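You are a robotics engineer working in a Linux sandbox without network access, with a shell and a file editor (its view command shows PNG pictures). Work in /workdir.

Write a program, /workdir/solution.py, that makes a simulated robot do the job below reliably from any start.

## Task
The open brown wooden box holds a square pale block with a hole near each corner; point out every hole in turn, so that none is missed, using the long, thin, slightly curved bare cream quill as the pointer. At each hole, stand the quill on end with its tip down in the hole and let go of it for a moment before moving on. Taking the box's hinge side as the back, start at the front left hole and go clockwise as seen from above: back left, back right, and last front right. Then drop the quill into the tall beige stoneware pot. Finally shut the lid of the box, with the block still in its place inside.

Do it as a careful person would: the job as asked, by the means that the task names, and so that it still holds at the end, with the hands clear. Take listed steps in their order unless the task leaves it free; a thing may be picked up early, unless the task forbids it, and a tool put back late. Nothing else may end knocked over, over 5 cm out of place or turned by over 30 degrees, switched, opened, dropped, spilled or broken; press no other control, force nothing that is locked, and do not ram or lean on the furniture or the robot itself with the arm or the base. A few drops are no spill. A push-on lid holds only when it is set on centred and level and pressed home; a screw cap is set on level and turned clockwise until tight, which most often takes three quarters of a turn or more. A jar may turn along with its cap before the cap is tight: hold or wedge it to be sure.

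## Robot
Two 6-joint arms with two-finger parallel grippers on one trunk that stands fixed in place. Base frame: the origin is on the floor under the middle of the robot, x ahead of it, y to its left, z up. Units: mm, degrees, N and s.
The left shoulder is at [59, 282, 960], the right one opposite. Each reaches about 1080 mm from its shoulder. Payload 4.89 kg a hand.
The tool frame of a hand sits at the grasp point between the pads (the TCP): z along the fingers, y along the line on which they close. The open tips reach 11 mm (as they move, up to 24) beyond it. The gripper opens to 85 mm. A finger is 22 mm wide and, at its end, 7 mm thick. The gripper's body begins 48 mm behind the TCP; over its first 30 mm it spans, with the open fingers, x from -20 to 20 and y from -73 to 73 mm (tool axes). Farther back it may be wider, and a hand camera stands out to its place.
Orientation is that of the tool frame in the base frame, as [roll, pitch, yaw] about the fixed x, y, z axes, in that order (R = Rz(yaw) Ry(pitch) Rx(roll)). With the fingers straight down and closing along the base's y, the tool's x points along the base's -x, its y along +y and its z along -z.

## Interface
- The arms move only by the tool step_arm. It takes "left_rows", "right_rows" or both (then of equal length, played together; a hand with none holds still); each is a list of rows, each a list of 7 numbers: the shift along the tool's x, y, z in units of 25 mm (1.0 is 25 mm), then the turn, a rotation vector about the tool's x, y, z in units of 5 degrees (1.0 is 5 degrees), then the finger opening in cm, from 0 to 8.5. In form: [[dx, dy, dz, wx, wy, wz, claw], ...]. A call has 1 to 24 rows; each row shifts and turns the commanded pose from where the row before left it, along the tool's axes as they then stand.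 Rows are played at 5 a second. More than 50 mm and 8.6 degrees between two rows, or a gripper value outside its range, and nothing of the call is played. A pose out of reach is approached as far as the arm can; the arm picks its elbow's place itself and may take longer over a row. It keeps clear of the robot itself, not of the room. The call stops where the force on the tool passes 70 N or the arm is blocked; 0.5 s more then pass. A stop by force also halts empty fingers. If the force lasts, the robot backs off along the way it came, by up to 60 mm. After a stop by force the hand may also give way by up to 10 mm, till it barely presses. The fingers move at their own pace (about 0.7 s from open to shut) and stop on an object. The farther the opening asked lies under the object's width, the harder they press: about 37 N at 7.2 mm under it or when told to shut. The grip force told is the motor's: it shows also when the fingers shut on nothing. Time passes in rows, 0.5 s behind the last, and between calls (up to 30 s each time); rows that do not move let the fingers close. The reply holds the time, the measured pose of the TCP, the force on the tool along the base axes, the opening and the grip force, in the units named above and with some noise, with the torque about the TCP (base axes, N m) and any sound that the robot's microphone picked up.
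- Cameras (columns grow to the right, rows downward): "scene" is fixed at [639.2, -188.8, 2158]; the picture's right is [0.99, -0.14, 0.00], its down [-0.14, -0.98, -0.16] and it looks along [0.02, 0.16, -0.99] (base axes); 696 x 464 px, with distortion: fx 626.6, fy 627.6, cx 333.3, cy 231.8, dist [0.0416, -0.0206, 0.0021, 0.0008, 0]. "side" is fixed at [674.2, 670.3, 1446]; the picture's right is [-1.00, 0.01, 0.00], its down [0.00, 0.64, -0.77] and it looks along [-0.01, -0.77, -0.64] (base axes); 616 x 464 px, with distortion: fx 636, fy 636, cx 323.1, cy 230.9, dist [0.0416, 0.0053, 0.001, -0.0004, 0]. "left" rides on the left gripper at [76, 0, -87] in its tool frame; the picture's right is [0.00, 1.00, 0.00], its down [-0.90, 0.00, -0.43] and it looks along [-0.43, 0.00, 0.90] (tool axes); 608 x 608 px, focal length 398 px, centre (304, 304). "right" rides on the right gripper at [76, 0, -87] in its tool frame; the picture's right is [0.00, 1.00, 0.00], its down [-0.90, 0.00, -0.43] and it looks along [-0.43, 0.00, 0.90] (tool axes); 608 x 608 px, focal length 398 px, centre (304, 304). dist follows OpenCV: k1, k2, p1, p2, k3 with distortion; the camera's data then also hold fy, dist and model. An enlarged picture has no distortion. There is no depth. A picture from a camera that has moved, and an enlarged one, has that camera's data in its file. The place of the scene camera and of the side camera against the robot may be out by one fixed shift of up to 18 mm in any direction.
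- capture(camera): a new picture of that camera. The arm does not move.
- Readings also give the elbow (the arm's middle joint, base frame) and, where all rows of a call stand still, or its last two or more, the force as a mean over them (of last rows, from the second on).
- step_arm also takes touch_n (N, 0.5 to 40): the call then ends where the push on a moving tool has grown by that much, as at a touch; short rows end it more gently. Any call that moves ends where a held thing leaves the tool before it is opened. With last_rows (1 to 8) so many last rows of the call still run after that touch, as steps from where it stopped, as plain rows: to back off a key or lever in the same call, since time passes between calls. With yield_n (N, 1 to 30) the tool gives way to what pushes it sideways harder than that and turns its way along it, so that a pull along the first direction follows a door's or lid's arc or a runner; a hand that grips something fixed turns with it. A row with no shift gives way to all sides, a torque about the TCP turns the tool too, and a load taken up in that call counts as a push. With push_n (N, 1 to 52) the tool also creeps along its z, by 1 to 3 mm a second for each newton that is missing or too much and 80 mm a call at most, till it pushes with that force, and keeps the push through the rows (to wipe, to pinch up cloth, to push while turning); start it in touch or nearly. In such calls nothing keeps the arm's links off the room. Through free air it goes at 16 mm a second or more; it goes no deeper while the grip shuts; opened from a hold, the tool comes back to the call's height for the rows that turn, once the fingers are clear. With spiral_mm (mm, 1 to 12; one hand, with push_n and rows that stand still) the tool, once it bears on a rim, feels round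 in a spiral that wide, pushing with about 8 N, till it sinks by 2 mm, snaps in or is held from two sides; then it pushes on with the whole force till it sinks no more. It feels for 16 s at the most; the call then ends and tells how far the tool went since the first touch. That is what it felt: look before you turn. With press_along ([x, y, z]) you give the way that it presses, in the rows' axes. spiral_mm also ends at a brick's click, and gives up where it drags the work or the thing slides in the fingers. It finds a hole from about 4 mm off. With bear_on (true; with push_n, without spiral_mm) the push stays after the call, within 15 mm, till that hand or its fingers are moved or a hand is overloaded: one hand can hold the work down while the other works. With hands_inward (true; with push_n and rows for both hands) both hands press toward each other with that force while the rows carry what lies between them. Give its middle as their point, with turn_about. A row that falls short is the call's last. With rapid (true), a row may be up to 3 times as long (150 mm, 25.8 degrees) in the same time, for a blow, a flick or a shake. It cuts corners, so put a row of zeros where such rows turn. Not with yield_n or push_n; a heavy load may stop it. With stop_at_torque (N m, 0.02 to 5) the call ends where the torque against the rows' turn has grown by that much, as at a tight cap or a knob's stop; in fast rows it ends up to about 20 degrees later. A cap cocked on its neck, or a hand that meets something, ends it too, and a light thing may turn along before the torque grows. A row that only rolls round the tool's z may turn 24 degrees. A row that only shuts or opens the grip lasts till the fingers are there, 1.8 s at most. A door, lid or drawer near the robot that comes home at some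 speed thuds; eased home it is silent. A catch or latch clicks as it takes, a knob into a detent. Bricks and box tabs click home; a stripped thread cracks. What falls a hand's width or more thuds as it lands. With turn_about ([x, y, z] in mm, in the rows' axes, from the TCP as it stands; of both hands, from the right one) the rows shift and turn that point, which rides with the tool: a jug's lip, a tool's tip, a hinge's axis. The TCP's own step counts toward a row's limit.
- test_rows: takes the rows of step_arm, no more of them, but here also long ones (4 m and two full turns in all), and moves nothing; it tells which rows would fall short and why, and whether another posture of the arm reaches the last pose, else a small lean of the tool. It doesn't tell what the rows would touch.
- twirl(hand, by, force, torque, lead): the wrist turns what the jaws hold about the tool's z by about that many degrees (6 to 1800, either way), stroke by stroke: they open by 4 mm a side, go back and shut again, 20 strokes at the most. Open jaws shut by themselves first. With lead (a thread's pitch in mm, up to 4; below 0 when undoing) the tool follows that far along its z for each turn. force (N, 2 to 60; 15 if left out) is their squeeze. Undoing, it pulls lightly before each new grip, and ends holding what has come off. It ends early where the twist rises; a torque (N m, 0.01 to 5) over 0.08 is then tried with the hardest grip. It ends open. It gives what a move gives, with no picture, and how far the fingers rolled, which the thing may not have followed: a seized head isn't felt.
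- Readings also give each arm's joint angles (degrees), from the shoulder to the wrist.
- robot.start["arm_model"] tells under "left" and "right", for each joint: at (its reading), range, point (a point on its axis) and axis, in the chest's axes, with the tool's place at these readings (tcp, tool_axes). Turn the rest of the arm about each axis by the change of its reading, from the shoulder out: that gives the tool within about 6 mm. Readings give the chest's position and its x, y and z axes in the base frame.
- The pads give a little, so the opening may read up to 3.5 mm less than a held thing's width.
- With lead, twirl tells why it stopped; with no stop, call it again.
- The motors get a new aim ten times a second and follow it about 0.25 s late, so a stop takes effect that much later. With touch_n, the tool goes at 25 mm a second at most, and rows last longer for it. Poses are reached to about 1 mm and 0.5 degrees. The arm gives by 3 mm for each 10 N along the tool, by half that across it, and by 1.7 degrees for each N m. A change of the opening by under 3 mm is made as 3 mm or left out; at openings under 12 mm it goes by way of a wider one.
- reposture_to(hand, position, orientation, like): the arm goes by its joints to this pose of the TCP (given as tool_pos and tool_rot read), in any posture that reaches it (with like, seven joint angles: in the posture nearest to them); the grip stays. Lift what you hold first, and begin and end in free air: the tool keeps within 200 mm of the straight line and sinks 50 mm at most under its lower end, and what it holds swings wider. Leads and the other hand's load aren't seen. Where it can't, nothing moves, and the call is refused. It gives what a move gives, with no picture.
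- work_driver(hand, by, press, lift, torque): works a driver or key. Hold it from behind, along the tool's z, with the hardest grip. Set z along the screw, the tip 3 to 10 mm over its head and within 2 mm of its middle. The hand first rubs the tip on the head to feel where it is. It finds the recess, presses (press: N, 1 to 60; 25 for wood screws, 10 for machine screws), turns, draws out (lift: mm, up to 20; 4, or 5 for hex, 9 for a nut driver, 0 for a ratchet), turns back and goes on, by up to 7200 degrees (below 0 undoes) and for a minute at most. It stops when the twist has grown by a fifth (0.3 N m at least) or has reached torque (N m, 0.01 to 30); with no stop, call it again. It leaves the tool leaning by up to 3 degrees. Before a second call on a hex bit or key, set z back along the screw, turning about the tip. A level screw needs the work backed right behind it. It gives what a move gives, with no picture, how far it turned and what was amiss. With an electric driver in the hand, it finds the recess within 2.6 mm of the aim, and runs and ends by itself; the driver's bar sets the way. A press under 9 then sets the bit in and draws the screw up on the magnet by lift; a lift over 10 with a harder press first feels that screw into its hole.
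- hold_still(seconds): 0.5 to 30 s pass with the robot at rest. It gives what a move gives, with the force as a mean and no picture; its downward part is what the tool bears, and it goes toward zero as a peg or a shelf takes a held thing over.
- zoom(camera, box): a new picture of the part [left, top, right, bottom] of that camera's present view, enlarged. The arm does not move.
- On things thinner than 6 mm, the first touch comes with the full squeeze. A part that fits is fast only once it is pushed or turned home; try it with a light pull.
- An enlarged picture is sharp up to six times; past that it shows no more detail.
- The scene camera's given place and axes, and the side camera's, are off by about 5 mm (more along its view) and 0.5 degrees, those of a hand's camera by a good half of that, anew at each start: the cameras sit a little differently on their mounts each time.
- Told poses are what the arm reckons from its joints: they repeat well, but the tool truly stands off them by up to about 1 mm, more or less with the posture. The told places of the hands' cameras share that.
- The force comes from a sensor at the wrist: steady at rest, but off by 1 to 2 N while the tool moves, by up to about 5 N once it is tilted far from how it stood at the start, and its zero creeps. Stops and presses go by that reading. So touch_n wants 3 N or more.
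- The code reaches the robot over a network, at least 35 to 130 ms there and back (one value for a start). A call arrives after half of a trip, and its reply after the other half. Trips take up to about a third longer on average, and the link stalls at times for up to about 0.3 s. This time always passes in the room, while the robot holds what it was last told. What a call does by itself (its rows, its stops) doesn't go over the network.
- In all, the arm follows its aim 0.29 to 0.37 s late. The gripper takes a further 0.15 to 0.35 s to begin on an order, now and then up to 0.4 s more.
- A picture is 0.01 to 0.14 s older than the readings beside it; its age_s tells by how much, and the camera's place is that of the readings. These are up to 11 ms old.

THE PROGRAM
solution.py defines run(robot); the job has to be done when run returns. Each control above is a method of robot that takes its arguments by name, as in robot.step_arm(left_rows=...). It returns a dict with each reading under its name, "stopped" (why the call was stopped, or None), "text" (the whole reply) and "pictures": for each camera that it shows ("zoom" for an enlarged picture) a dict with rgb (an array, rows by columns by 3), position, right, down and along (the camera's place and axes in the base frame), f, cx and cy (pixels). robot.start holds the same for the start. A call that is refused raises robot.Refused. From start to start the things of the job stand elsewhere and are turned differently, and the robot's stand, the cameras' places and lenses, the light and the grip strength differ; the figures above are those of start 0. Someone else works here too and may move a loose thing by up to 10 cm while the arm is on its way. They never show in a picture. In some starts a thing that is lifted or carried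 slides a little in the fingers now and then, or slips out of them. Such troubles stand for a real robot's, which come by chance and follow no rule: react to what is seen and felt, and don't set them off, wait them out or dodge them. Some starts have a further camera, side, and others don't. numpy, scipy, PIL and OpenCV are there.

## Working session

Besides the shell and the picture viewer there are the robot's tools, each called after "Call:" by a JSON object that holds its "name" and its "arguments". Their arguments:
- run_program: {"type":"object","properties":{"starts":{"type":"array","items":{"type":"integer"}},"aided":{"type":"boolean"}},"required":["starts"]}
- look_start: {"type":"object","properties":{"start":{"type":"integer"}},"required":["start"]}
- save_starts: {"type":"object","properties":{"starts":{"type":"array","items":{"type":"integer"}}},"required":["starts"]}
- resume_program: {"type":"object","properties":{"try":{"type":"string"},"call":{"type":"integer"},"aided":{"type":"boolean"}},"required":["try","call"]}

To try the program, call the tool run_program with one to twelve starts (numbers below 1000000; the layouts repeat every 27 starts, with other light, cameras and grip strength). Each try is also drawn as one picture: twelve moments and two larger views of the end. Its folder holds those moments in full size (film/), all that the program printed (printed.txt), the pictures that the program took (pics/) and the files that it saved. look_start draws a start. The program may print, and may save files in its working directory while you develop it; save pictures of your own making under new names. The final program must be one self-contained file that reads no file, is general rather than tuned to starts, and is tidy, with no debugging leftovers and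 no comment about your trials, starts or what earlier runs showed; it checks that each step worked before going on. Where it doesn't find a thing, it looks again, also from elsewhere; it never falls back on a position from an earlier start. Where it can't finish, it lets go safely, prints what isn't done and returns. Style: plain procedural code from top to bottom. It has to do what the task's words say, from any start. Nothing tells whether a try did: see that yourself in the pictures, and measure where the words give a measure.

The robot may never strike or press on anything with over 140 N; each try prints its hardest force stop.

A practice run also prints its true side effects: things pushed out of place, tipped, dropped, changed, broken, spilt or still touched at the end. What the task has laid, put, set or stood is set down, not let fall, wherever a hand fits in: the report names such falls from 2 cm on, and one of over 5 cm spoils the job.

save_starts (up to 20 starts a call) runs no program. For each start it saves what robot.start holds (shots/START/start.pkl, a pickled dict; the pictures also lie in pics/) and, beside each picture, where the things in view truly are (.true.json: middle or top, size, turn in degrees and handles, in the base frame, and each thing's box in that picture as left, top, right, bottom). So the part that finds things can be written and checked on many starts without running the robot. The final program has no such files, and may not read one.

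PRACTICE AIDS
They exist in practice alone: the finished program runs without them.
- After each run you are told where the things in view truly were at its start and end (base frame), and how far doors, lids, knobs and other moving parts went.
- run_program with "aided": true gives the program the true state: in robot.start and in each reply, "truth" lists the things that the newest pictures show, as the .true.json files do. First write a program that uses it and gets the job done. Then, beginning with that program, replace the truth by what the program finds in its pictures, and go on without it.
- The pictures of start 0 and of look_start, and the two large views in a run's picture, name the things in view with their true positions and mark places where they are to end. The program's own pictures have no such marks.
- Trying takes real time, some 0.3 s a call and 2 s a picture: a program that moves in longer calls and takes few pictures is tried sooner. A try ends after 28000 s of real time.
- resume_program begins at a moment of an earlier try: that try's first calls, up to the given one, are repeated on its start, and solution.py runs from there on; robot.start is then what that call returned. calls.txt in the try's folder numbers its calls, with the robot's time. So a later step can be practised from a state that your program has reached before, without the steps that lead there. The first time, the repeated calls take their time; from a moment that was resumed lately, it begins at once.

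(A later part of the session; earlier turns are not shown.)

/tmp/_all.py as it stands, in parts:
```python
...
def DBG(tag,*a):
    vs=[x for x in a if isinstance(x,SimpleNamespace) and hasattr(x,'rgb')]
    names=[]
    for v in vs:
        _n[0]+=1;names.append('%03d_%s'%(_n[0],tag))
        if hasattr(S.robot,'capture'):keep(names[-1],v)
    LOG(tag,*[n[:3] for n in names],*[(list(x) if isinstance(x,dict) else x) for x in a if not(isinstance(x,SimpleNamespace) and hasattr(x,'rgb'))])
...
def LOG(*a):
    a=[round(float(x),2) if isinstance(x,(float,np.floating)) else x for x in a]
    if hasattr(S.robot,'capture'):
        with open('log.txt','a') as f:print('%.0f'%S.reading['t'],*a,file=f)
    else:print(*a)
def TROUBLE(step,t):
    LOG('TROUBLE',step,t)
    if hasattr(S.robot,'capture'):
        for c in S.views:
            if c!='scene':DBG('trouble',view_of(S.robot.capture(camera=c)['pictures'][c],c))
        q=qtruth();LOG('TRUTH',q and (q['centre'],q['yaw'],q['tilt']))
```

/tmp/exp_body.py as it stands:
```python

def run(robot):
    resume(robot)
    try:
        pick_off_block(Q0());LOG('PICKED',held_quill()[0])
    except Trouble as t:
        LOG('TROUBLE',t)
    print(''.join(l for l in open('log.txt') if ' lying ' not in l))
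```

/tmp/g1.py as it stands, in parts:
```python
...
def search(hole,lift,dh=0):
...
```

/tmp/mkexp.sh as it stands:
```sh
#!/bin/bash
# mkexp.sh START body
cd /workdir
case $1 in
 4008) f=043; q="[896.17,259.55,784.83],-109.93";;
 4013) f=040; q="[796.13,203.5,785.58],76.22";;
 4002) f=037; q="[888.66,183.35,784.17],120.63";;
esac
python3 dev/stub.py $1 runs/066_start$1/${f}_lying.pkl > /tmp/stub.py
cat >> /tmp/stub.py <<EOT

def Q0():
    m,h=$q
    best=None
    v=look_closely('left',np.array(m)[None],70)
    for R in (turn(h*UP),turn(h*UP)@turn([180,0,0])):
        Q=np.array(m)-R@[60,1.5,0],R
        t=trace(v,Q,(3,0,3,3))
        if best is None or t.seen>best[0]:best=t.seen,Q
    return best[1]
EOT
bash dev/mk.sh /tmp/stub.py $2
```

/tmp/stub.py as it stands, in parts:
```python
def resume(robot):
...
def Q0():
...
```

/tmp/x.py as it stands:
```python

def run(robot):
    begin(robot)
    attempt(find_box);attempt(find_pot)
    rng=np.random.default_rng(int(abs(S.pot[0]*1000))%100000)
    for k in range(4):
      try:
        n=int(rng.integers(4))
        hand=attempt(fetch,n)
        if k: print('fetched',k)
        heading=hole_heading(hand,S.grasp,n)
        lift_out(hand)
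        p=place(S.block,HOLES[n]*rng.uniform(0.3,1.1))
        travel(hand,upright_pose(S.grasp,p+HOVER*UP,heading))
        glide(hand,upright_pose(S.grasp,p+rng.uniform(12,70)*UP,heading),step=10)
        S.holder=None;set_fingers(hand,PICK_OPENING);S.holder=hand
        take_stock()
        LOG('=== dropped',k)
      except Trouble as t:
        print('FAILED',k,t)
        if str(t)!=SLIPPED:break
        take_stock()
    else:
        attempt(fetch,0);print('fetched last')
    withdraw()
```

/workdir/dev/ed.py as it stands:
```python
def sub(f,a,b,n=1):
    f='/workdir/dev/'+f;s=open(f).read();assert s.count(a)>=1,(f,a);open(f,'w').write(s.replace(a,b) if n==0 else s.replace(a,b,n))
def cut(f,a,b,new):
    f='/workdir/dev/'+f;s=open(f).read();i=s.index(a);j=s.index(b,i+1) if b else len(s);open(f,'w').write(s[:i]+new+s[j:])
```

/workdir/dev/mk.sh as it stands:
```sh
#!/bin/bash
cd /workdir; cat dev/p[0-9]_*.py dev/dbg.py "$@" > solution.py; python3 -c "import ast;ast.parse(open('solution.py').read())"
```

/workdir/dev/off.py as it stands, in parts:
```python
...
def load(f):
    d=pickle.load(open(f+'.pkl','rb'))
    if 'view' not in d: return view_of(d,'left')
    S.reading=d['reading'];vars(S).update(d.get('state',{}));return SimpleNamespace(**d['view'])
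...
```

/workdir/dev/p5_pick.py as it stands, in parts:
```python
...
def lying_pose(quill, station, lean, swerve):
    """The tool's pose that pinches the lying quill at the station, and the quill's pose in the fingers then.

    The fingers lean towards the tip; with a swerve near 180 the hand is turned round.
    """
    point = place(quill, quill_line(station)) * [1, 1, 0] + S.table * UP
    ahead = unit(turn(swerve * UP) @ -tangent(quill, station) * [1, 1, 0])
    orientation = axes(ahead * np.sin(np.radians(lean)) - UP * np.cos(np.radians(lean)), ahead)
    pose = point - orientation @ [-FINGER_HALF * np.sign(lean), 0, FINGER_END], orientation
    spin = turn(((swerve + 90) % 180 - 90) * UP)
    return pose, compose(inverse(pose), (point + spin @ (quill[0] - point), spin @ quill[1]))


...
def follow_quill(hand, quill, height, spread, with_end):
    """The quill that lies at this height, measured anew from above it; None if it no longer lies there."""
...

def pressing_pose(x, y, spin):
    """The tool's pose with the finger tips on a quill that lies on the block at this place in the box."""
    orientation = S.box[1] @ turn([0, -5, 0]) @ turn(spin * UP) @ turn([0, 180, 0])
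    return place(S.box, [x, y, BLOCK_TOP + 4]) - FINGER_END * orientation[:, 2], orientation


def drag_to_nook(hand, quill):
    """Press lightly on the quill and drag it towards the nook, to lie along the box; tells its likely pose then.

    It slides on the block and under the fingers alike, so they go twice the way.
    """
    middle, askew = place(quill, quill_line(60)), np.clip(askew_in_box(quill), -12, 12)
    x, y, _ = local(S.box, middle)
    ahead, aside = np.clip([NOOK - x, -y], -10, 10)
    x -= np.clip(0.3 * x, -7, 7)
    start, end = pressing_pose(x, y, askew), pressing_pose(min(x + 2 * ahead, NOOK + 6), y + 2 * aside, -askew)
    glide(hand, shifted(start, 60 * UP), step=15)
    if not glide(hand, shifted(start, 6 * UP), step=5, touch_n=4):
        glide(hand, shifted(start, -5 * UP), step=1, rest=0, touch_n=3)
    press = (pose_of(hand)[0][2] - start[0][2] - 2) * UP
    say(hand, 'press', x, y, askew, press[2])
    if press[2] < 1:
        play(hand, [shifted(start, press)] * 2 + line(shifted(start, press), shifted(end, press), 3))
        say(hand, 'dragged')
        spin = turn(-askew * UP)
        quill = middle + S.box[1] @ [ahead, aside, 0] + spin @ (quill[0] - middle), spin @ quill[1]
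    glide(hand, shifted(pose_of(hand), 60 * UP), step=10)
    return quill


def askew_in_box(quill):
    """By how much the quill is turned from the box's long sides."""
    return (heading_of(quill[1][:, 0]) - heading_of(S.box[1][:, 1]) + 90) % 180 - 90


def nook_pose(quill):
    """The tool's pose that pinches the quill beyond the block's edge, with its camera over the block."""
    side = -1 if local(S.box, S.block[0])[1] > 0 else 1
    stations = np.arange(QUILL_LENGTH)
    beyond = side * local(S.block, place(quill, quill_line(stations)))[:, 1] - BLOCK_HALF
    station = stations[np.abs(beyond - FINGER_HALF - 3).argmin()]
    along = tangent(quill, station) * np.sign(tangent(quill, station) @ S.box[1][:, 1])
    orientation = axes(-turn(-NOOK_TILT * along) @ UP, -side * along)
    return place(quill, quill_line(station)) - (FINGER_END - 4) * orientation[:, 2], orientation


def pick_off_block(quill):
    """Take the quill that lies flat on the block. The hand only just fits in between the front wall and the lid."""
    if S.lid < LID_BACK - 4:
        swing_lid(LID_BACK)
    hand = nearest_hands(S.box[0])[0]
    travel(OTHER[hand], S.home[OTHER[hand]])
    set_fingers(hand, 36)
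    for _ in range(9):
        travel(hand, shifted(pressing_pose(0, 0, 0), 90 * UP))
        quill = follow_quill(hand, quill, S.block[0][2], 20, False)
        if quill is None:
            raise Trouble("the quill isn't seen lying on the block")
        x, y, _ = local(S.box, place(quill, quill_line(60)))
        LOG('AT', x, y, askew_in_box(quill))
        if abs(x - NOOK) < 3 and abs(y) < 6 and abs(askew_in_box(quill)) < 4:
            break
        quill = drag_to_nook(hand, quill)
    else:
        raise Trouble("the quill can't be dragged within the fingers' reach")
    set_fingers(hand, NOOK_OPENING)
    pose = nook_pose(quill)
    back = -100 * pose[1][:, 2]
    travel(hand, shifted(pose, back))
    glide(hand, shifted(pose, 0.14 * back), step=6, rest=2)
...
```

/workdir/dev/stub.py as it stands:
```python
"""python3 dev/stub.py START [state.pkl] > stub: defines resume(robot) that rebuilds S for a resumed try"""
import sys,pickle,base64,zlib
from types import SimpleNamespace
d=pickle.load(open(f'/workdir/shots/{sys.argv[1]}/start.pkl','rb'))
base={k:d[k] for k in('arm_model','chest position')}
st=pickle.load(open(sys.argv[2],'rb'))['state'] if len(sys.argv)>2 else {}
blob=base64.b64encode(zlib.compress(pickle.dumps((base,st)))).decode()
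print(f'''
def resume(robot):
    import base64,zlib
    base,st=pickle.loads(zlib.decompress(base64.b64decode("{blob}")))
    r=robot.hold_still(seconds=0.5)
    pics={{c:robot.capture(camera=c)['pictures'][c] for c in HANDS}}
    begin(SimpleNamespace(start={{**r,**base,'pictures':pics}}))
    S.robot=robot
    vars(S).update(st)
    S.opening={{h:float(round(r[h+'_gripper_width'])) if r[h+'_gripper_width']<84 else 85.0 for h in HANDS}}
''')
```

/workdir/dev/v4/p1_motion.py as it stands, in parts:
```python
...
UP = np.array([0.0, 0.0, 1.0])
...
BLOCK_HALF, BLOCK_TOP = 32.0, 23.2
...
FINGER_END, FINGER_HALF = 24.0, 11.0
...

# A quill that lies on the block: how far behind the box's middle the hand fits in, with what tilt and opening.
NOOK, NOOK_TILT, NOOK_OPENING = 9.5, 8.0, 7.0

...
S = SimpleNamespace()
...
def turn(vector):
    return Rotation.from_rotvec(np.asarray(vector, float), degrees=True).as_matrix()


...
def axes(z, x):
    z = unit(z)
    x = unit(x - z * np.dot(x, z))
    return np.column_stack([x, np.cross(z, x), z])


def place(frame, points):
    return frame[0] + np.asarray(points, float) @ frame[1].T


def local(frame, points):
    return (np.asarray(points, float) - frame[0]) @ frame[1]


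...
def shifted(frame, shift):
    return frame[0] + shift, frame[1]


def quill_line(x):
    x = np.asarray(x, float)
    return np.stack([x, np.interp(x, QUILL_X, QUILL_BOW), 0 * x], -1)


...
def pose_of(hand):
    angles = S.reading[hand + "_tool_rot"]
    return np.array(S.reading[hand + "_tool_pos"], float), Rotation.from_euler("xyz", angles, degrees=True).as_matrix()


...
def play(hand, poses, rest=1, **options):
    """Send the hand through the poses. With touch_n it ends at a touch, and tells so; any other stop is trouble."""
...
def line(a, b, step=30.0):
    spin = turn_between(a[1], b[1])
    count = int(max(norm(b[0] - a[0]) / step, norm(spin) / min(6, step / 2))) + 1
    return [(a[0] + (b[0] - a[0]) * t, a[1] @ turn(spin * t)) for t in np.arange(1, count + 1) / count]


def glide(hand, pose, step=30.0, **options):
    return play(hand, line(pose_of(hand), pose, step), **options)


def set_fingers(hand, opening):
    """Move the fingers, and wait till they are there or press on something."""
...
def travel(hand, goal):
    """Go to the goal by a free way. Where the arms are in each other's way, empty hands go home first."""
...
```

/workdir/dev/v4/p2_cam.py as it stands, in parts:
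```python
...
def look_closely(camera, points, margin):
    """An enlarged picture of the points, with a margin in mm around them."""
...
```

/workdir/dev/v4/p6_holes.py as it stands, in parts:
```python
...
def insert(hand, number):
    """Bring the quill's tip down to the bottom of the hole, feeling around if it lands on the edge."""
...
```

View /tmp/m.png

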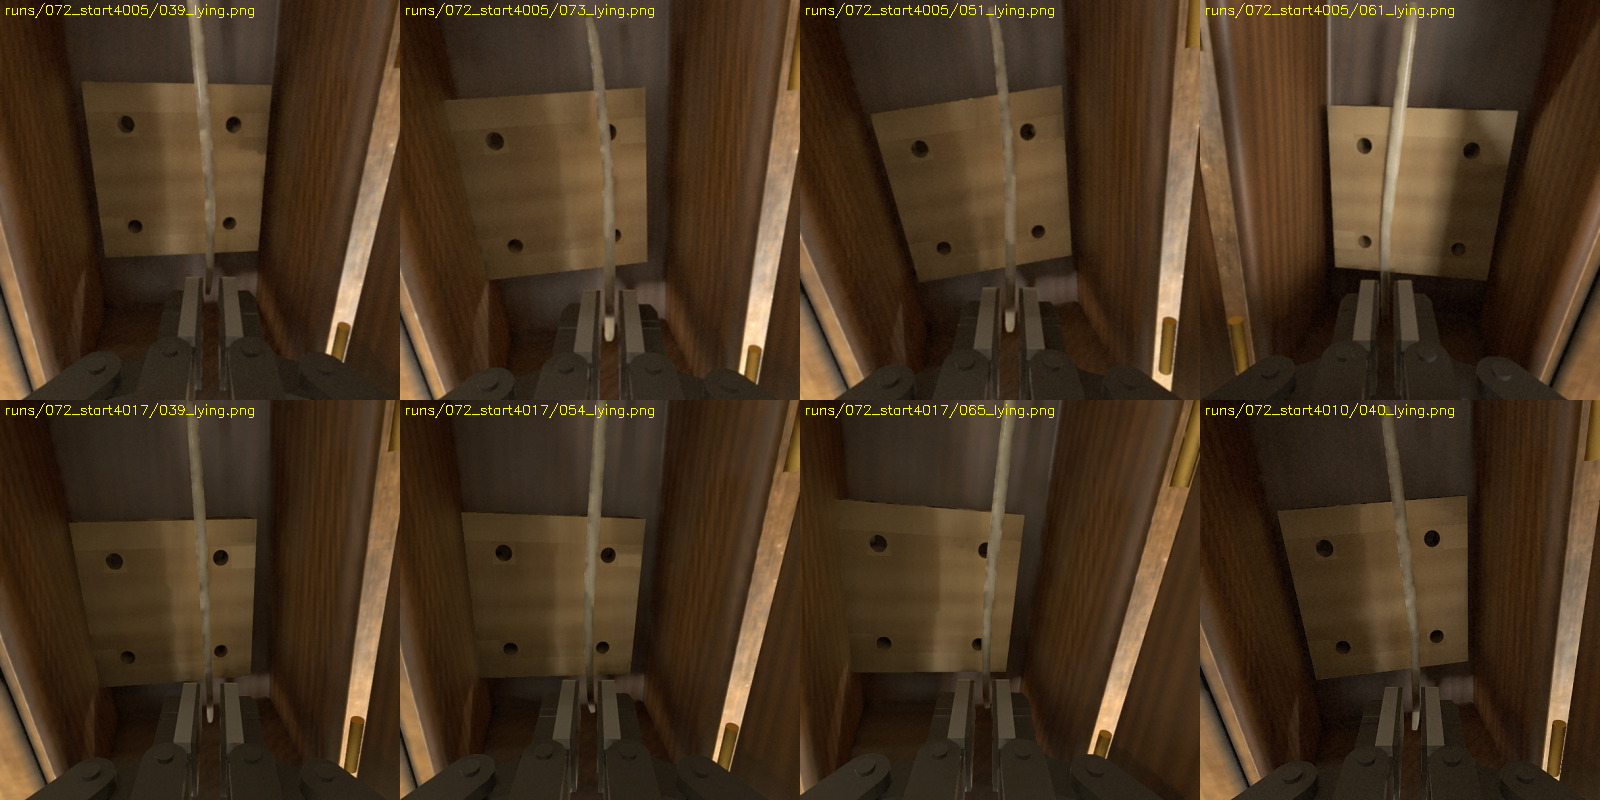

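```bash
cd /workdir && cat > /tmp/nook.py <<'EOF'
import glob,re,pickle,numpy as np
from scipy.spatial.transform import Rotation as R
rows=[]
for lg in sorted(glob.glob('runs/*/log.txt')):
    L=open(lg).read().split('\n')
    for i,l in enumerate(L):
        if ' reached ' in l and i and ' lying ' in L[i-1]:
            m=re.search(r'reached \[(.*?)\].*\| (\w+) .* w ([\d.]+)',l)
            if not m or float(m[3])>9.5: continue
            d=np.array(m[1].split(),float);n=L[i-1].split()[2]
            try:p=pickle.load(open(lg[:-7]+n+'_lying.pkl','rb'))
            except Exception: continue
            st,r,h=p['state'],p['reading'],m[2]
            P=np.array(r[h+'_tool_pos']);M=R.from_euler('xyz',r[h+'_tool_rot'],degrees=True).as_matrix()
            B=st['box'];tip=B[1].T@(P+M[:,2]*(14+24)-B[0]);z=B[1].T@M[:,2];x=B[1].T@M[:,0]
            rim=tip-z*(70-tip[2])/-z[2]
            ask=np.degrees(np.arctan2(x[0],abs(x[1])))
            rows.append((d[2],lg[5:-8],tip,rim[0],ask,np.degrees(np.arcsin(z[0])),d,float(m[3]),st['lid']))
for r in sorted(rows,key=lambda r:r[3]):print('%5.2f %s tip %s rimx %.1f camback %.1f tilt %.1f dx %.2f w %.1f lid %.0f'%(r[0],r[1],np.round(r[2],1),r[3],r[4],r[5],r[6][0],r[7],r[8]))
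EOF
python3 /tmp/nook.py
```

```text
 2.30 039_start50023 tip [ 6.3 43.5 20.8] rimx -0.6 camback 0.9 tilt 8.0 dx 0.07 w 6.4 lid 106
 1.44 072_start4013 tip [  6.9 -45.9  21.1] rimx 0.1 camback 7.8 tilt 7.9 dx 0.04 w 7.5 lid 106
 5.35 066_start4009 tip [ 7.1 44.1 21.1] rimx 0.3 camback 3.5 tilt 8.0 dx -0.96 w 7.1 lid 106
 0.53 072_start4010 tip [  7.2 -45.6  22. ] rimx 0.6 camback 4.5 tilt 7.8 dx 0.76 w 6.8 lid 106
 6.53 072_start4005 tip [  7.6 -43.9  22.3] rimx 1.1 camback 6.6 tilt 7.7 dx -0.86 w 6.8 lid 106
 3.73 072_start4017 tip [  8.  -46.8  21.3] rimx 1.2 camback 4.2 tilt 7.9 dx -0.01 w 7.2 lid 106
 4.02 072_start4005 tip [  8.1 -40.4  20.6] rimx 1.3 camback -2.3 tilt 7.8 dx -0.25 w 6.8 lid 106
 1.02 072_start4010 tip [ 8.4 36.4 19.6] rimx 1.5 camback 5.4 tilt 7.8 dx -0.15 w 7.2 lid 106
 3.52 072_start4005 tip [ 8.4 46.4 20.4] rimx 1.6 camback 4.7 tilt 7.8 dx -0.55 w 5.9 lid 106
 3.61 072_start4017 tip [  8.3 -45.4  21.5] rimx 1.7 camback -0.4 tilt 7.8 dx 0.01 w 6.7 lid 106
 0.70 066_start4003 tip [  9.1 -45.2  20.5] rimx 2.0 camback 3.8 tilt 8.2 dx 0.05 w 6.5 lid 106
 0.14 066_start4009 tip [  9.6 -45.9  20.9] rimx 2.8 camback 2.6 tilt 7.9 dx 0.20 w 6.1 lid 106
 0.87 038_start50023 tip [ 9.8 45.7 21.4] rimx 2.9 camback -2.2 tilt 8.0 dx 0.49 w 6.4 lid 106
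 1.05 066_start4009 tip [ 9.8 43.  21.6] rimx 3.3 camback 2.7 tilt 7.6 dx 0.33 w 6.1 lid 106
-0.09 072_start4002 tip [ 10.8 -46.7  20.5] rimx 3.9 camback 0.8 tilt 8.0 dx -0.19 w 5.6 lid 106
 4.32 072_start4002 tip [10.7 46.  21.5] rimx 3.9 camback 2.1 tilt 8.0 dx -0.43 w 6.8 lid 106
 0.37 072_start4005 tip [ 11.1 -39.4  21. ] rimx 4.2 camback 3.0 tilt 8.1 dx -0.22 w 6.5 lid 106
 3.60 066_start4002 tip [ 11.  -45.8  22.3] rimx 4.3 camback -4.0 tilt 8.0 dx 0.36 w 6.4 lid 106
 1.02 071_start4002 tip [ 11.1 -46.   22.6] rimx 4.6 camback -3.4 tilt 7.8 dx -0.29 w 6.0 lid 106
-0.12 072_start4013 tip [ 11.4 -43.5  20.7] rimx 4.6 camback 3.1 tilt 7.8 dx 0.70 w 7.2 lid 106
 0.85 066_start4009 tip [11.5 46.3 21.4] rimx 4.8 camback -0.9 tilt 7.9 dx 0.75 w 7.1 lid 106
 0.48 066_start4013 tip [ 11.8 -42.2  21.5] rimx 5.1 camback -3.4 tilt 7.9 dx 0.39 w 8.1 lid 106
 0.64 072_start4013 tip [ 11.9 -45.1  21.5] rimx 5.1 camback -4.4 tilt 8.0 dx -0.54 w 6.8 lid 106
 2.88 066_start4008 tip [12.  39.9 22.1] rimx 5.2 camback -3.3 tilt 8.1 dx -0.48 w 8.2 lid 106
 1.06 057_start4020 tip [11.8 47.5 21.2] rimx 5.3 camback -2.7 tilt 7.6 dx -0.10 w 6.8 lid 106
 0.00 070_start4013 tip [ 12.4 -45.5  20.5] rimx 5.4 camback -2.6 tilt 8.1 dx 0.33 w 6.8 lid 106
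 3.64 072_start4010 tip [12.3 32.6 21. ] rimx 5.5 camback -1.3 tilt 7.9 dx -0.27 w 6.8 lid 106
 1.60 066_start4013 tip [ 12.4 -46.   21.5] rimx 5.5 camback -3.1 tilt 8.1 dx 0.70 w 6.8 lid 106
 1.30 072_start4002 tip [ 13.3 -43.   20.4] rimx 6.1 camback 1.2 tilt 8.2 dx -0.23 w 7.2 lid 106
 0.47 072_start4010 tip [13.2 39.5 21.6] rimx 6.5 camback 1.4 tilt 7.9 dx -0.44 w 7.2 lid 106
 0.43 072_start4005 tip [ 13.3 -44.8  21.1] rimx 6.5 camback -0.5 tilt 7.9 dx -0.06 w 5.9 lid 106
 1.02 072_start4002 tip [ 13.4 -43.5  21.7] rimx 6.7 camback 0.3 tilt 7.9 dx 0.04 w 6.4 lid 106
 5.31 072_start4017 tip [ 13.7 -45.2  21.8] rimx 6.7 camback -4.5 tilt 8.3 dx -0.84 w 6.7 lid 106
 2.88 039_start3002 tip [ 14.3 -45.5  20.7] rimx 7.2 camback -7.5 tilt 8.2 dx 0.12 w 7.2 lid 106
```

```bash
cd /workdir && python3 - <<'EOF'
import sys;sys.path.insert(0,'dev')
from ed import sub,cut
cut('p5_pick.py','def drag_to_nook','    glide(hand, shifted(start, 60 * UP), step=15)','''def drag_to_nook(hand, quill):
    """Press lightly on the quill and drag it towards the nook, to lie along the box; tells its likely pose then."""
    middle, askew = place(quill, quill_line(60)), np.clip(askew_in_box(quill), -24, 24)
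    x, y, _ = local(S.box, middle)
    inward = np.clip(-0.3 * x, -7, 7)
    goal = NOOK - max(inward - 1, 0)
    start, end = pressing_pose(x + inward, y, askew / 2), pressing_pose(goal + inward, 0, -askew / 2)
''')
sub('p5_pick.py','middle + S.box[1] @ [ahead, aside, 0]','middle + S.box[1] @ [goal - x, -y, 0]')
sub('p5_pick.py','''    orientation = axes(-turn(-NOOK_TILT * along) @ UP, -side * along)
    return place(quill, quill_line(station)) - (FINGER_END - 4) * orientation[:, 2], orientation
''','''    point = place(quill, quill_line(station))
    orientation = axes(-turn(-NOOK_TILT * local(S.box, point)[0] * along) @ UP, -side * along)
    return point - (FINGER_END - 4) * orientation[:, 2], orientation
''')
sub('p5_pick.py','''        x, y, _ = local(S.box, place(quill, quill_line(60)))
        LOG('AT', x, y, askew_in_box(quill))
        if abs(x - NOOK) < 3 and abs(y) < 6 and abs(askew_in_box(quill)) < 4:
''','''        x, y, _ = local(S.box, place(quill, quill_line([15, 105]))).T
        LOG('AT', x.mean(), y.mean(), askew_in_box(quill))
        if np.abs(x - NOOK).max() < 5.5 and abs(y.mean()) < 6 and abs(askew_in_box(quill)) < 4:
''')
sub('p1_motion.py','''# A quill that lies on the block: how far behind the box's middle the hand fits in, with what tilt and opening.
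NOOK, NOOK_TILT, NOOK_OPENING = 9.5, 8.0, 7.0''','''# A quill on the block: how far behind the box's middle the hand fits in best, its tilt for each mm of that, its opening.
NOOK, NOOK_TILT, NOOK_OPENING = 15.0, 0.7, 7.0''')
EOF
sed -n '/^def drag_to_nook/,/^def askew_in_box/p' dev/p5_pick.py; bash dev/mk.sh /tmp/x.py
```

```text
def drag_to_nook(hand, quill):
    """Press lightly on the quill and drag it towards the nook, to lie along the box; tells its likely pose then."""
    middle, askew = place(quill, quill_line(60)), np.clip(askew_in_box(quill), -24, 24)
    x, y, _ = local(S.box, middle)
    inward = np.clip(-0.3 * x, -7, 7)
    goal = NOOK - max(inward - 1, 0)
    start, end = pressing_pose(x + inward, y, askew / 2), pressing_pose(goal + inward, 0, -askew / 2)
    glide(hand, shifted(start, 60 * UP), step=15)
    if not glide(hand, shifted(start, 6 * UP), step=5, touch_n=4):
        glide(hand, shifted(start, -5 * UP), step=1, rest=0, touch_n=3)
    press = (pose_of(hand)[0][2] - start[0][2] - 2) * UP
    say(hand, 'press', x, y, askew, press[2])
    if press[2] < 1:
        play(hand, [shifted(start, press)] * 2 + line(shifted(start, press), shifted(end, press), 3))
        say(hand, 'dragged')
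        spin = turn(-askew * UP)
        quill = middle + S.box[1] @ [goal - x, -y, 0] + spin @ (quill[0] - middle), spin @ quill[1]
    glide(hand, shifted(pose_of(hand), 60 * UP), step=10)
    return quill


def askew_in_box(quill):
```

Call:
{"name": "run_program", "arguments": {"starts": [4002,4013,4005,4010,4017,4008]}}

```text
start 4002: the program ran to its end; ended at 704 s after 350 calls; force stops 0; side effects: none; picture: runs/073_start4002/film.png
truly, at the start (base frame, mm): curved long quill middle [723.0, -129.0, 762.0], turned -98.0 degrees; first jig hole top [861.0, 219.0, 771.0], turned -90.0 degrees; third jig hole top [899.0, 219.0, 771.0], turned -90.0 degrees; fourth jig hole top [899.0, 181.0, 771.0], turned -90.0 degrees; second jig hole top [861.0, 181.0, 771.0], turned -90.0 degrees; stoneware feather pot middle [917.0, -386.0, 822.0], turned -125.0 degrees; chair box lid middle [932.0, 200.0, 882.0], turned to 92.1 degrees (shut 0.0, open 105.0)
truly, at the end (base frame, mm): curved long quill middle [896.0, 199.0, 784.0], turned -82.0 degrees; first jig hole top [861.0, 225.0, 771.0], turned -91.0 degrees; third jig hole top [899.0, 224.0, 771.0], turned -91.0 degrees; fourth jig hole top [898.0, 186.0, 771.0], turned -91.0 degrees; second jig hole top [860.0, 187.0, 771.0], turned -91.0 degrees; stoneware feather pot middle [917.0, -386.0, 822.0], turned -125.0 degrees; chair box lid middle [943.0, 200.0, 880.0], turned to 105.0 degrees (shut 0.0, open 105.0)
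truly, parts that move: chair box lid turns from 0 (shut) to 105 (open) degrees: 92.1 at the start, 92.1 to 105 on the way, 105 at the end
Trouble: the quill can't be dragged within the fingers' reach
Trouble: the quill can't be dragged within the fingers' reach
Trouble: the quill can't be dragged within the fingers' reach
FAILED 1 the quill can't be dragged within the fingers' reach

start 4013: the program ran to its end; ended at 947 s after 445 calls; force stops 0; side effects: none; picture: runs/073_start4013/film.png
truly, at the start (base frame, mm): curved long quill middle [638.0, -176.0, 762.0], turned 78.0 degrees; first jig hole top [761.0, 219.0, 771.0], turned -90.0 degrees; third jig hole top [799.0, 219.0, 771.0], turned -90.0 degrees; fourth jig hole top [799.0, 181.0, 771.0], turned -90.0 degrees; second jig hole top [761.0, 181.0, 771.0], turned -90.0 degrees; stoneware feather pot middle [751.0, 44.0, 822.0], turned 51.0 degrees; chair box lid middle [832.0, 200.0, 882.0], turned to 92.1 degrees (shut 0.0, open 105.0)
truly, at the end (base frame, mm): curved long quill middle [746.0, 320.0, 762.0], turned 168.0 degrees; first jig hole top [766.0, 228.0, 771.0], turned -91.0 degrees; third jig hole top [804.0, 227.0, 771.0], turned -91.0 degrees; fourth jig hole top [803.0, 189.0, 771.0], turned -91.0 degrees; second jig hole top [765.0, 190.0, 771.0], turned -91.0 degrees; stoneware feather pot middle [751.0, 44.0, 822.0], turned 51.0 degrees; chair box lid middle [844.0, 200.0, 880.0], turned to 105.0 degrees (shut 0.0, open 105.0)
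truly, parts that move: chair box lid turns from 0 (shut) to 105 (open) degrees: 92.1 at the start, 92.1 to 105 on the way, 105 at the end
fetched 1
fetched 2
fetched 3
fetched last

start 4005: the program ran to its end; ended at 1188 s after 591 calls; force stops 0; side effects: none; picture: runs/073_start4005/film.png
truly, at the start (base frame, mm): curved long quill middle [744.0, -121.0, 762.0], turned -159.0 degrees; first jig hole top [761.0, 219.0, 771.0], turned -90.0 degrees; third jig hole top [799.0, 219.0, 771.0], turned -90.0 degrees; fourth jig hole top [799.0, 181.0, 771.0], turned -90.0 degrees; second jig hole top [761.0, 181.0, 771.0], turned -90.0 degrees; stoneware feather pot middle [663.0, -214.0, 822.0], turned 79.0 degrees; chair box lid middle [832.0, 200.0, 882.0], turned to 92.1 degrees (shut 0.0, open 105.0); wooden chair box middle [780.0, 200.0, 795.0], turned -90.0 degrees; four-hole leg jig middle [780.0, 200.0, 774.0], turned -90.0 degrees
truly, at the end (base frame, mm): curved long quill middle [720.0, 78.0, 762.0], turned -46.0 degrees; first jig hole top [761.0, 220.0, 771.0], turned -89.0 degrees; third jig hole top [799.0, 221.0, 771.0], turned -89.0 degrees; fourth jig hole top [799.0, 183.0, 771.0], turned -89.0 degrees; second jig hole top [761.0, 182.0, 771.0], turned -89.0 degrees; stoneware feather pot middle [663.0, -214.0, 822.0], turned 79.0 degrees; chair box lid middle [845.0, 200.0, 880.0], turned to 105.0 degrees (shut 0.0, open 105.0)
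truly, parts that move: chair box lid turns from 0 (shut) to 105 (open) degrees: 92.1 at the start, 92.1 to 105 on the way, 105 at the end
Trouble: the quill can't be dragged within the fingers' reach
Trouble: the quill has left the fingers
fetched 1
Trouble: the quill isn't seen lying on the block
Trouble: the quill has left the fingers
fetched 2
fetched 3
Trouble: no hand can get at the fallen quill
fetched last

start 4010: the program ran to its end; ended at 893 s after 514 calls; force stops 0; side effects: none; picture: runs/073_start4010/film.png
truly, at the start (base frame, mm): curved long quill middle [794.0, -111.0, 762.0], turned -130.0 degrees; first jig hole top [761.0, 169.0, 771.0], turned -90.0 degrees; third jig hole top [799.0, 169.0, 771.0], turned -90.0 degrees; fourth jig hole top [799.0, 131.0, 771.0], turned -90.0 degrees; second jig hole top [761.0, 131.0, 771.0], turned -90.0 degrees; stoneware feather pot middle [806.0, -448.0, 822.0], turned -144.0 degrees; chair box lid middle [832.0, 150.0, 882.0], turned to 92.1 degrees (shut 0.0, open 105.0); wooden chair box middle [780.0, 150.0, 795.0], turned -90.0 degrees
truly, at the end (base frame, mm): curved long quill middle [749.0, 141.0, 768.0], turned -86.0 degrees; first jig hole top [763.0, 164.0, 771.0], turned -89.0 degrees; third jig hole top [801.0, 165.0, 771.0], turned -89.0 degrees; fourth jig hole top [801.0, 127.0, 771.0], turned -89.0 degrees; second jig hole top [763.0, 126.0, 771.0], turned -89.0 degrees; stoneware feather pot middle [806.0, -448.0, 822.0], turned -144.0 degrees; chair box lid middle [844.0, 150.0, 880.0], turned to 105.0 degrees (shut 0.0, open 105.0)
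truly, parts that move: chair box lid turns from 0 (shut) to 105 (open) degrees: 92.1 at the start, 92.1 to 105 on the way, 105 at the end
fetched 1
Trouble: the quill can't be dragged within the fingers' reach
fetched 2
Trouble: the quill isn't found
Trouble: the quill isn't found
Trouble: the quill isn't found
FAILED 3 the quill isn't found

start 4017: the program ran to its end; ended at 440 s after 293 calls; force stops 0; side effects: none; picture: runs/073_start4017/film.png
truly, at the start (base frame, mm): curved long quill middle [762.0, -15.0, 762.0], turned -150.0 degrees; first jig hole top [811.0, 219.0, 771.0], turned -90.0 degrees; third jig hole top [849.0, 219.0, 771.0], turned -90.0 degrees; fourth jig hole top [849.0, 181.0, 771.0], turned -90.0 degrees; second jig hole top [811.0, 181.0, 771.0], turned -90.0 degrees; stoneware feather pot middle [836.0, -124.0, 822.0], turned 18.0 degrees; chair box lid middle [882.0, 200.0, 882.0], turned to 92.1 degrees (shut 0.0, open 105.0)
truly, at the end (base frame, mm): curved long quill middle [866.0, 197.0, 768.0], turned -88.0 degrees; first jig hole top [811.0, 219.0, 771.0], turned -90.0 degrees; third jig hole top [849.0, 219.0, 771.0], turned -90.0 degrees; fourth jig hole top [849.0, 181.0, 771.0], turned -90.0 degrees; second jig hole top [811.0, 181.0, 771.0], turned -90.0 degrees; stoneware feather pot middle [836.0, -124.0, 822.0], turned 18.0 degrees; chair box lid middle [882.0, 200.0, 882.0], turned to 92.1 degrees (shut 0.0, open 105.0)
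truly, parts that move: chair box lid turns from 0 (shut) to 105 (open) degrees: 92.1 at the start, 92.1 to 92.1 on the way, 92.1 at the end
Trouble: the quill isn't found
Trouble: the quill isn't found
Trouble: the quill isn't found
FAILED 1 the quill isn't found

start 4008: the program ran to its end; ended at 968 s after 489 calls; force stops 0; side effects: none; picture: runs/073_start4008/film.png
truly, at the start (base frame, mm): curved long quill middle [743.0, 23.0, 762.0], turned -166.0 degrees; first jig hole top [861.0, 269.0, 771.0], turned -90.0 degrees; third jig hole top [899.0, 269.0, 771.0], turned -90.0 degrees; fourth jig hole top [899.0, 231.0, 771.0], turned -90.0 degrees; second jig hole top [861.0, 231.0, 771.0], turned -90.0 degrees; stoneware feather pot middle [784.0, -150.0, 822.0], turned -41.0 degrees; chair box lid middle [932.0, 250.0, 882.0], turned to 92.1 degrees (shut 0.0, open 105.0)
truly, at the end (base frame, mm): curved long quill middle [863.0, 395.0, 762.0], turned 32.0 degrees; first jig hole top [857.0, 275.0, 771.0], turned -87.0 degrees; third jig hole top [895.0, 277.0, 771.0], turned -87.0 degrees; fourth jig hole top [897.0, 239.0, 771.0], turned -87.0 degrees; second jig hole top [859.0, 237.0, 771.0], turned -87.0 degrees; stoneware feather pot middle [823.0, -190.0, 822.0], turned -47.0 degrees; chair box lid middle [945.0, 249.0, 880.0], turned to 105.0 degrees (shut 0.0, open 105.0)
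truly, parts that move: chair box lid turns from 0 (shut) to 105 (open) degrees: 92.1 at the start, 92.1 to 105 on the way, 105 at the end
Trouble: the quill isn't seen lying on the block
fetched 1
Trouble: the fingers missed the quill
fetched 2
Trouble: no hand can get at the fallen quill
fetched 3
fetched last
```

```bash
cd /workdir && cat > /tmp/drags.sh <<'EOF'
for d in "$@"; do echo == $d; grep -E " AT | press |dragged \||reached|TROUBLE|===" $d/log.txt | awk '{ if ($2=="AT") printf "(%.0f %.0f %.0f)", $3,$4,$5; else if ($2=="press") printf "p%.1f", $6; else if ($2=="dragged") {gsub(/]/,"",$8); printf "f%s ",$8} else if ($2=="reached") {n=index($0,"|"); print substr($0,1,n-1)} else print substr($0,1,70)}'; done
EOF
bash /tmp/drags.sh runs/073_start{4002,4013,4005,4010,4008}
```

```text
== runs/073_start4002
164 === dropped 0
(19 -8 11)p-2.0f2.4 (18 -4 11)p-2.0f2.7 (18 -3 11)p-1.8f3.7 (17 -3 11)p-2.0f3.8 (17 -2 10)p-2.1f2.9 (17 -2 10)p-2.0f4.3 (17 -2 10)p-1.7f2.6 (18 -2 10)p-2.1f4.2 (17 -1 10)p-1.9f2.6 363 TROUBLE fetch the quill can't be dragged within the fingers' reach
(17 -1 10)p-2.0f4.9 (18 -5 10)p-1.8f2.7 (17 -1 10)p-1.8f4.8 (17 0 10)p-1.9f4.5 (17 -1 10)p-1.9f3.9 (17 0 10)p-1.8f5.0 (17 -1 9)p-2.1f4.3 (16 -0 9)p-2.1f4.6 (17 -0 9)p-2.2f4.7 530 TROUBLE fetch the quill can't be dragged within the fingers' reach
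(16 -0 9)p-2.2f5.6 (17 -0 9)p-2.1f3.2 (17 -0 9)p-2.1f5.2 (16 -0 8)p-2.4f4.3 (17 -0 8)p-2.1f4.7 (17 -1 8)p-2.3f4.8 (16 -0 8)p-2.0f5.0 (16 3 8)p-2.2f4.8 (16 -1 8)p-2.2f5.0 698 TROUBLE fetch the quill can't be dragged within the fingers' reach
== runs/073_start4013
154 === dropped 0
(-18 -10 -18)p-3.1f3.0 (12 -4 -2)257 reached [ 0.62 -0.02 -1.49] 
358 === dropped 1
(29 -6 10)p-4.2f1.7 (23 -1 7)p-4.0f3.3 (20 -3 7)p-4.1f2.7 (19 -3 7)p-4.4f4.2 (20 -5 6)p-4.8f3.9 (17 1 2)493 reached [ 0.17 -0.57  0.49] 
594 === dropped 2
(9 1 -6)p-4.6f4.1 (17 1 -0)673 reached [ 0.42  0.43 -0.87] 
740 === dropped 3
(22 -11 18)p-4.0f2.8 (22 -7 15)p-4.1f2.9 (22 -4 14)p-4.0f2.5 (21 -4 12)p-4.1f3.9 (18 -1 -3)866 reached [ 0.15 -0.03 -0.54] 
== runs/073_start4005
203 === dropped 0
(24 -4 12)p-3.6f3.1 (22 -2 11)p-3.5f3.0 (21 -1 10)p-3.5f3.1 (21 -2 7)p-3.6f2.7 (20 -1 6)p-3.8f2.4 (21 -2 6)p-3.7f3.9 (20 -1 5)p-3.6f4.3 (20 -2 5)p-3.8f2.9 (19 -1 4)p-3.8f4.4 389 TROUBLE fetch the quill can't be dragged within the fingers' reach
(17 -0 2)452 reached [-0.07 -0.11  0.74] 
497 TROUBLE fetch the quill has left the fingers
541 === dropped 1
(12 30 -36)p-0.7f0.1 600 TROUBLE fetch the quill isn't seen lying on the block
(2 15 -32)p-2.4f3.0 (15 1 -8)p-3.4f3.0 (17 1 -2)694 reached [-0.44  0.56 -0.48] 
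745 TROUBLE fetch the quill has left the fingers
826 === dropped 2
(-11 -2 1)p-2.7f2.8 (9 -1 0)p-3.6f4.4 (13 -0 1)920 reached [0.46 0.13 0.03] 
982 === dropped 3
1008 TROUBLE fetch no hand can get at the fallen quill
(0 -14 35)p-1.7f1.0 (4 -5 31)p-2.3f4.1 (14 -7 9)p-3.4f3.2 (14 -3 2)1128 reached [ 0.31  0.01 -0.64] 
== runs/073_start4010
160 === dropped 0
(26 4 3)p-3.2f0.1 (21 0 -2)p-3.4f4.7 (14 4 -1)272 reached [ 0.07 -0.39  0.46] 
337 === dropped 1
(10 11 -24)p-2.7f0.7 (17 3 -13)p-3.6f3.2 (17 1 -11)p-3.7f4.4 (18 3 -10)p-3.5f2.4 (17 1 -8)p-3.8f4.3 (15 1 -7)p-3.7f4.3 (15 -0 -6)p-3.9f4.6 (15 1 -5)p-3.8f4.2 (15 0 -4)p-4.0f4.1 500 TROUBLE fetch the quill can't be dragged within the fingers' reach
(15 1 -3)560 reached [ 0.75 -0.42 -0.93] 
616 === dropped 2
706 TROUBLE fetch the quill isn't found
795 TROUBLE fetch the quill isn't found
885 TROUBLE fetch the quill isn't found
== runs/073_start4008
149 === dropped 0
(-2 -19 35)p-0.8f1.8 220 TROUBLE fetch the quill isn't seen lying on the block
(4 -11 31)p-1.4f2.0 (14 -1 13)p-2.5f3.2 (16 -1 7)p-2.9f4.4 (15 0 5)p-2.8f5.5 (14 -0 4)329 reached [0.79 0.15 0.17] 
387 === dropped 1
(16 -8 -4)p-2.2f4.7 (16 2 -1)456 reached [-0.47  0.04  4.61] 
470 TROUBLE fetch the fingers missed the quill
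(21 -3 -4)p-3.0f3.9 (19 -0 -3)p-2.9f2.5 (20 2 -3)p-3.0f3.8 (20 -2 -3)p-2.9f3.0 (19 -0 -1)578 reached [0.04 0.08 0.78] 
687 === dropped 2
712 TROUBLE fetch no hand can get at the fallen quill
(13 -15 28)p-1.9f3.2 (15 -6 10)p-2.5f3.6 (15 -2 5)p-2.9f4.9 (15 0 4)p-2.8f4.0 (15 -1 4)816 reached [ 0.2  -0.43  0.01] 
872 === dropped 3
913 reached [ 1.06  0.6  -2.91] 
```

```bash
cd /workdir && python3 - <<'EOF'
import sys;sys.path.insert(0,'dev')
from ed import sub,cut
cut('p5_pick.py','def pressing_pose','    glide(hand, shifted(start, 60 * UP), step=15)','''def pressing_pose(x, y, askew, spin):
    """The tool's pose with both finger tips on a quill that lies so on the block; the hand leans away from the lid."""
    orientation = S.box[1] @ turn(askew * UP) @ turn([0, -5, 0]) @ turn((spin - askew) * UP) @ turn([0, 180, 0])
    return place(S.box, [x, y, BLOCK_TOP + 4]) - FINGER_END * orientation[:, 2], orientation


def drag_to_nook(hand, quill):
    """Press lightly on the quill and drag it towards the nook, to lie along the box; tells its likely pose then."""
    middle, askew = place(quill, quill_line(60)), askew_in_box(quill)
    x, y, _ = local(S.box, middle)
    inward, by = np.clip(-0.3 * x, -7, 7), np.clip(askew, -24, 24)
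    goal = NOOK - max(inward - 1, 0)
    start, end = pressing_pose(x + inward, y, askew, by / 2), pressing_pose(goal + inward, 0, askew - by, -by / 2)
''')
sub('p5_pick.py','        spin = turn(-askew * UP)\n','        spin = turn(-by * UP)\n')
sub('p5_pick.py','pressing_pose(0, 0, 0)','pressing_pose(0, 0, 0, 0)')
EOF
grep -m2 -B1 " AT " runs/073_start4002/log.txt | cut -c1-100;  grep -m1 -B1 " AT " runs/073_start4005/log.txt | cut -c1-100; awk '$2>212 && $2<232' runs/073_start4002/calls.txt | cut -c1-60; echo; awk '$2>245 && $2<262' runs/073_start4005/calls.txt | cut -c1-60
```

```text
239 lying 037 [898.78 192.88 784.2 ] 100.94 116.0 116.0 [120.0]
239 AT 18.98 -7.57 10.7
--
253 lying 038 [897.39 196.56 784.2 ] 100.92 116.0 116.0 [120.0, 0.0]
253 AT 17.61 -3.88 10.67
265 lying 035 [803.41 195.95 785.  ] -77.85 116.0 116.0 [120.0, 0.0]
265 AT 24.2 -4.11 11.98
101 215.3 s step_arm
102 217.1 s step_arm
103 219.4 s step_arm
104 223.1 s step_arm
105 225.3 s step_arm
106 225.3 s capture
107 225.4 s capture
108 231.5 s step_arm

111 246.4 s step_arm
112 250.4 s step_arm
113 252.1 s step_arm
114 252.2 s capture
115 252.4 s capture
116 258.3 s step_arm
117 260.6 s step_arm
```

```bash
cd /workdir && awk '$2>231 && $2<241' runs/073_start4002/calls.txt | cut -c1-60; echo;  awk '$2>258 && $2<267' runs/073_start4005/calls.txt | cut -c1-60
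sed -i 's|^ 4002) f=037; q=.*| 4002) f=037; q="[898.78,192.88,784.2],100.94"; R=073;;\n 4005) f=035; q="[803.41,195.95,785.0],-77.85"; R=073;;|; s|runs/066_start|runs/${R:-066}_start|' /tmp/mkexp.sh; ls shots | tr '\n' ' ' | cut -c1-600; bash /tmp/mkexp.sh 4002 /tmp/exp_body.py
```

```text
108 231.5 s step_arm
109 232.4 s step_arm
110 234.9 s step_arm
111 238.9 s step_arm
112 239.0 s zoom
113 240.6 s step_arm

116 258.3 s step_arm
117 260.6 s step_arm
118 264.6 s step_arm
119 264.6 s zoom
120 266.3 s step_arm
0 1 10 11 12 13 14 15 16 17 18 19 2 20 21 22 23 24 25 26 27 28 29 3 30 3002 31 32 33 34 35 36 37 38 39 4 4002 4008 4013 4021 5 50020 50021 50023 6 60019 7 8 9 
```

Call:
{"name": "save_starts", "arguments": {"starts": [4005,4010]}}

```text
shots/4005: start.pkl, pics/000_scene.true.json, pics/000_right.true.json, pics/000_left.true.json, pics/000_side.true.json
shots/4010: start.pkl, pics/000_scene.true.json, pics/000_right.true.json, pics/000_left.true.json, pics/000_side.true.json
```

Call:
{"name": "resume_program", "arguments": {"try": "073_start4002", "call": 111}}

```text
start 4002: the program ran to its end; ended at 369 s after 68 calls; force stops 0; side effects: none; picture: runs/075_start4002/film.png
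truly, at the start (base frame, mm): curved long quill middle [723.0, -129.0, 762.0], turned -98.0 degrees; first jig hole top [861.0, 219.0, 771.0], turned -90.0 degrees; third jig hole top [899.0, 219.0, 771.0], turned -90.0 degrees; fourth jig hole top [899.0, 181.0, 771.0], turned -90.0 degrees; second jig hole top [861.0, 181.0, 771.0], turned -90.0 degrees; stoneware feather pot middle [917.0, -386.0, 822.0], turned -125.0 degrees; chair box lid middle [932.0, 200.0, 882.0], turned to 92.1 degrees (shut 0.0, open 105.0)
truly, at the end (base frame, mm): curved long quill middle [897.0, 198.0, 784.0], turned -79.0 degrees; first jig hole top [860.0, 224.0, 771.0], turned -90.0 degrees; third jig hole top [898.0, 224.0, 771.0], turned -90.0 degrees; fourth jig hole top [898.0, 186.0, 771.0], turned -90.0 degrees; second jig hole top [860.0, 186.0, 771.0], turned -90.0 degrees; stoneware feather pot middle [917.0, -386.0, 822.0], turned -125.0 degrees; chair box lid middle [943.0, 200.0, 880.0], turned to 105.0 degrees (shut 0.0, open 105.0); wooden chair box middle [880.0, 200.0, 795.0], turned -90.0 degrees; four-hole leg jig middle [879.0, 205.0, 774.0], turned -90.0 degrees; quill shaving middle [1000.0, 365.0, 760.0], turned -97.0 degrees; dark grey feather middle [1032.0, 40.0, 763.0], turned 65.0 degrees; pencil middle [1075.0, 325.0, 764.0], turned 3.0 degrees; small spotted feather middle [1110.0, 75.0, 763.0], turned 6.0 degrees; plywood gluing jig middle [1045.0, 435.0, 765.0], turned -90.0 degrees; large brown feather middle [1218.0, 195.0, 763.0], turned -41.0 degrees; tan downy feather middle [1145.0, -38.0, 764.0], turned -12.0 degrees
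truly, parts that move: chair box lid turns from 0 (shut) to 105 (open) degrees: 92.1 at the start, 92.1 to 105 on the way, 105 at the end
242 AT 18.94 -7.98 10.76
250 press 20.62 -7.66 10.76 -2.37 | left F [-0.3, -0.5, 1.6] w 36.0 0.5
253 dragged | left F [0.3, -1.7, 2.2] w 36.4 0.1
257 AT 18.01 -4.37 10.94
265 press 19.69 -4.05 10.94 -2.47 | left F [0.3, 0.3, 1.0] w 36.0 0.1
268 dragged | left F [0.4, -0.7, 3.9] w 36.4 0.2
272 AT 17.81 -4.5 10.87
279 press 19.49 -4.18 10.87 -2.57 | left F [-0.5, 0.4, 1.4] w 36.0 0.5
282 dragged | left F [0.4, -1.2, 3.2] w 36.4 0.2
286 AT 17.81 -3.32 10.7
293 press 19.49 -3.0 10.7 -2.47 | left F [0.0, 0.7, 1.3] w 36.0 0.0
296 dragged | left F [0.4, -0.6, 4.2] w 36.0 0.8
300 AT 17.37 -2.39 10.78
307 press 19.05 -2.07 10.78 -2.57 | left F [-0.1, -0.5, 1.4] w 36.0 0.0
310 dragged | left F [-0.5, -1.4, 4.0] w 36.0 0.4
314 AT 17.66 -1.91 10.68
321 press 19.35 -1.59 10.68 -2.27 | left F [-0.4, 0.9, 1.3] w 36.0 0.1
324 dragged | left F [1.1, -0.9, 4.3] w 36.0 0.2
328 AT 17.39 -1.45 10.48
336 press 19.08 -1.13 10.48 -2.57 | left F [-0.5, 0.2, 1.4] w 36.0 0.3
338 dragged | left F [-0.2, -0.7, 3.0] w 36.0 0.1
342 AT 17.29 -1.31 10.43
350 press 18.97 -1.0 10.43 -2.47 | left F [-0.4, -0.3, 0.6] w 36.0 0.4
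352 dragged | left F [0.4, -0.6, 4.2] w 36.0 0.2
356 AT 17.4 -0.8 10.35
364 press 19.08 -0.49 10.35 -2.27 | left F [-0.8, -0.4, 1.2] w 36.0 0.0
366 dragged | left F [0.1, 0.1, 4.6] w 36.0 0.6
369 TROUBLE the quill can't be dragged within the fingers' reach
```

```bash
cd /workdir && cat > /tmp/exp2.py <<'EOF'

def run(robot):
    resume(robot)
    hand='left';quill=Q0();set_fingers(hand,36)
    def mom(tag):
        r=robot.hold_still(seconds=0.6);S.reading=r
        LOG(tag,'F',r['left_force'],'M',r['left_moment'],'z',r['left_tool_pos'][2])
    for k,(roll,inw) in enumerate(((0,-6),(0,-1),(0.8,-3),(-0.8,-3))):
        travel(hand, shifted(pressing_pose(0, 0, 0, 0), 90 * UP))
        quill = follow_quill(hand, quill, S.block[0][2], 20, False)
        middle, askew = place(quill, quill_line(60)), askew_in_box(quill)
        x, y, _ = local(S.box, middle);LOG('AT',x,y,askew,'roll',roll,'inw',inw)
        def P(x,y,a,s):
            p=pressing_pose(x,y,a,s);tip=place(p,[0,0,FINGER_END]);o=turn([roll,0,0])@p[1]
            return tip-FINGER_END*o[:,2],o
        start,end=P(x+inw,y,askew,askew/2),P(x+inw,y,0,-askew/2)
        glide(hand, shifted(start, 60 * UP), step=15)
        glide(hand, shifted(start, 6 * UP), step=5, touch_n=4);mom('free')
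        glide(hand, shifted(start, -5 * UP), step=1, rest=0, touch_n=3)
        press = (pose_of(hand)[0][2] - start[0][2] - 2) * UP
        play(hand,[shifted(start,press)]*2);mom('pressed');DBG('p',look_closely(hand,middle,45))
        play(hand,line(shifted(start, press), shifted(end, press), 3));mom('dragged');DBG('d',look_closely(hand,middle,45))
        glide(hand, shifted(pose_of(hand), 60 * UP), step=10)
    travel(hand, shifted(pressing_pose(0, 0, 0, 0), 90 * UP))
    quill = follow_quill(hand, quill, S.block[0][2], 20, False);LOG('AT',askew_in_box(quill))
    print(''.join(l for l in open('log.txt') if ' lying ' not in l))
EOF
bash /tmp/mkexp.sh 4002 /tmp/exp2.py
```

```text
(no output)
```

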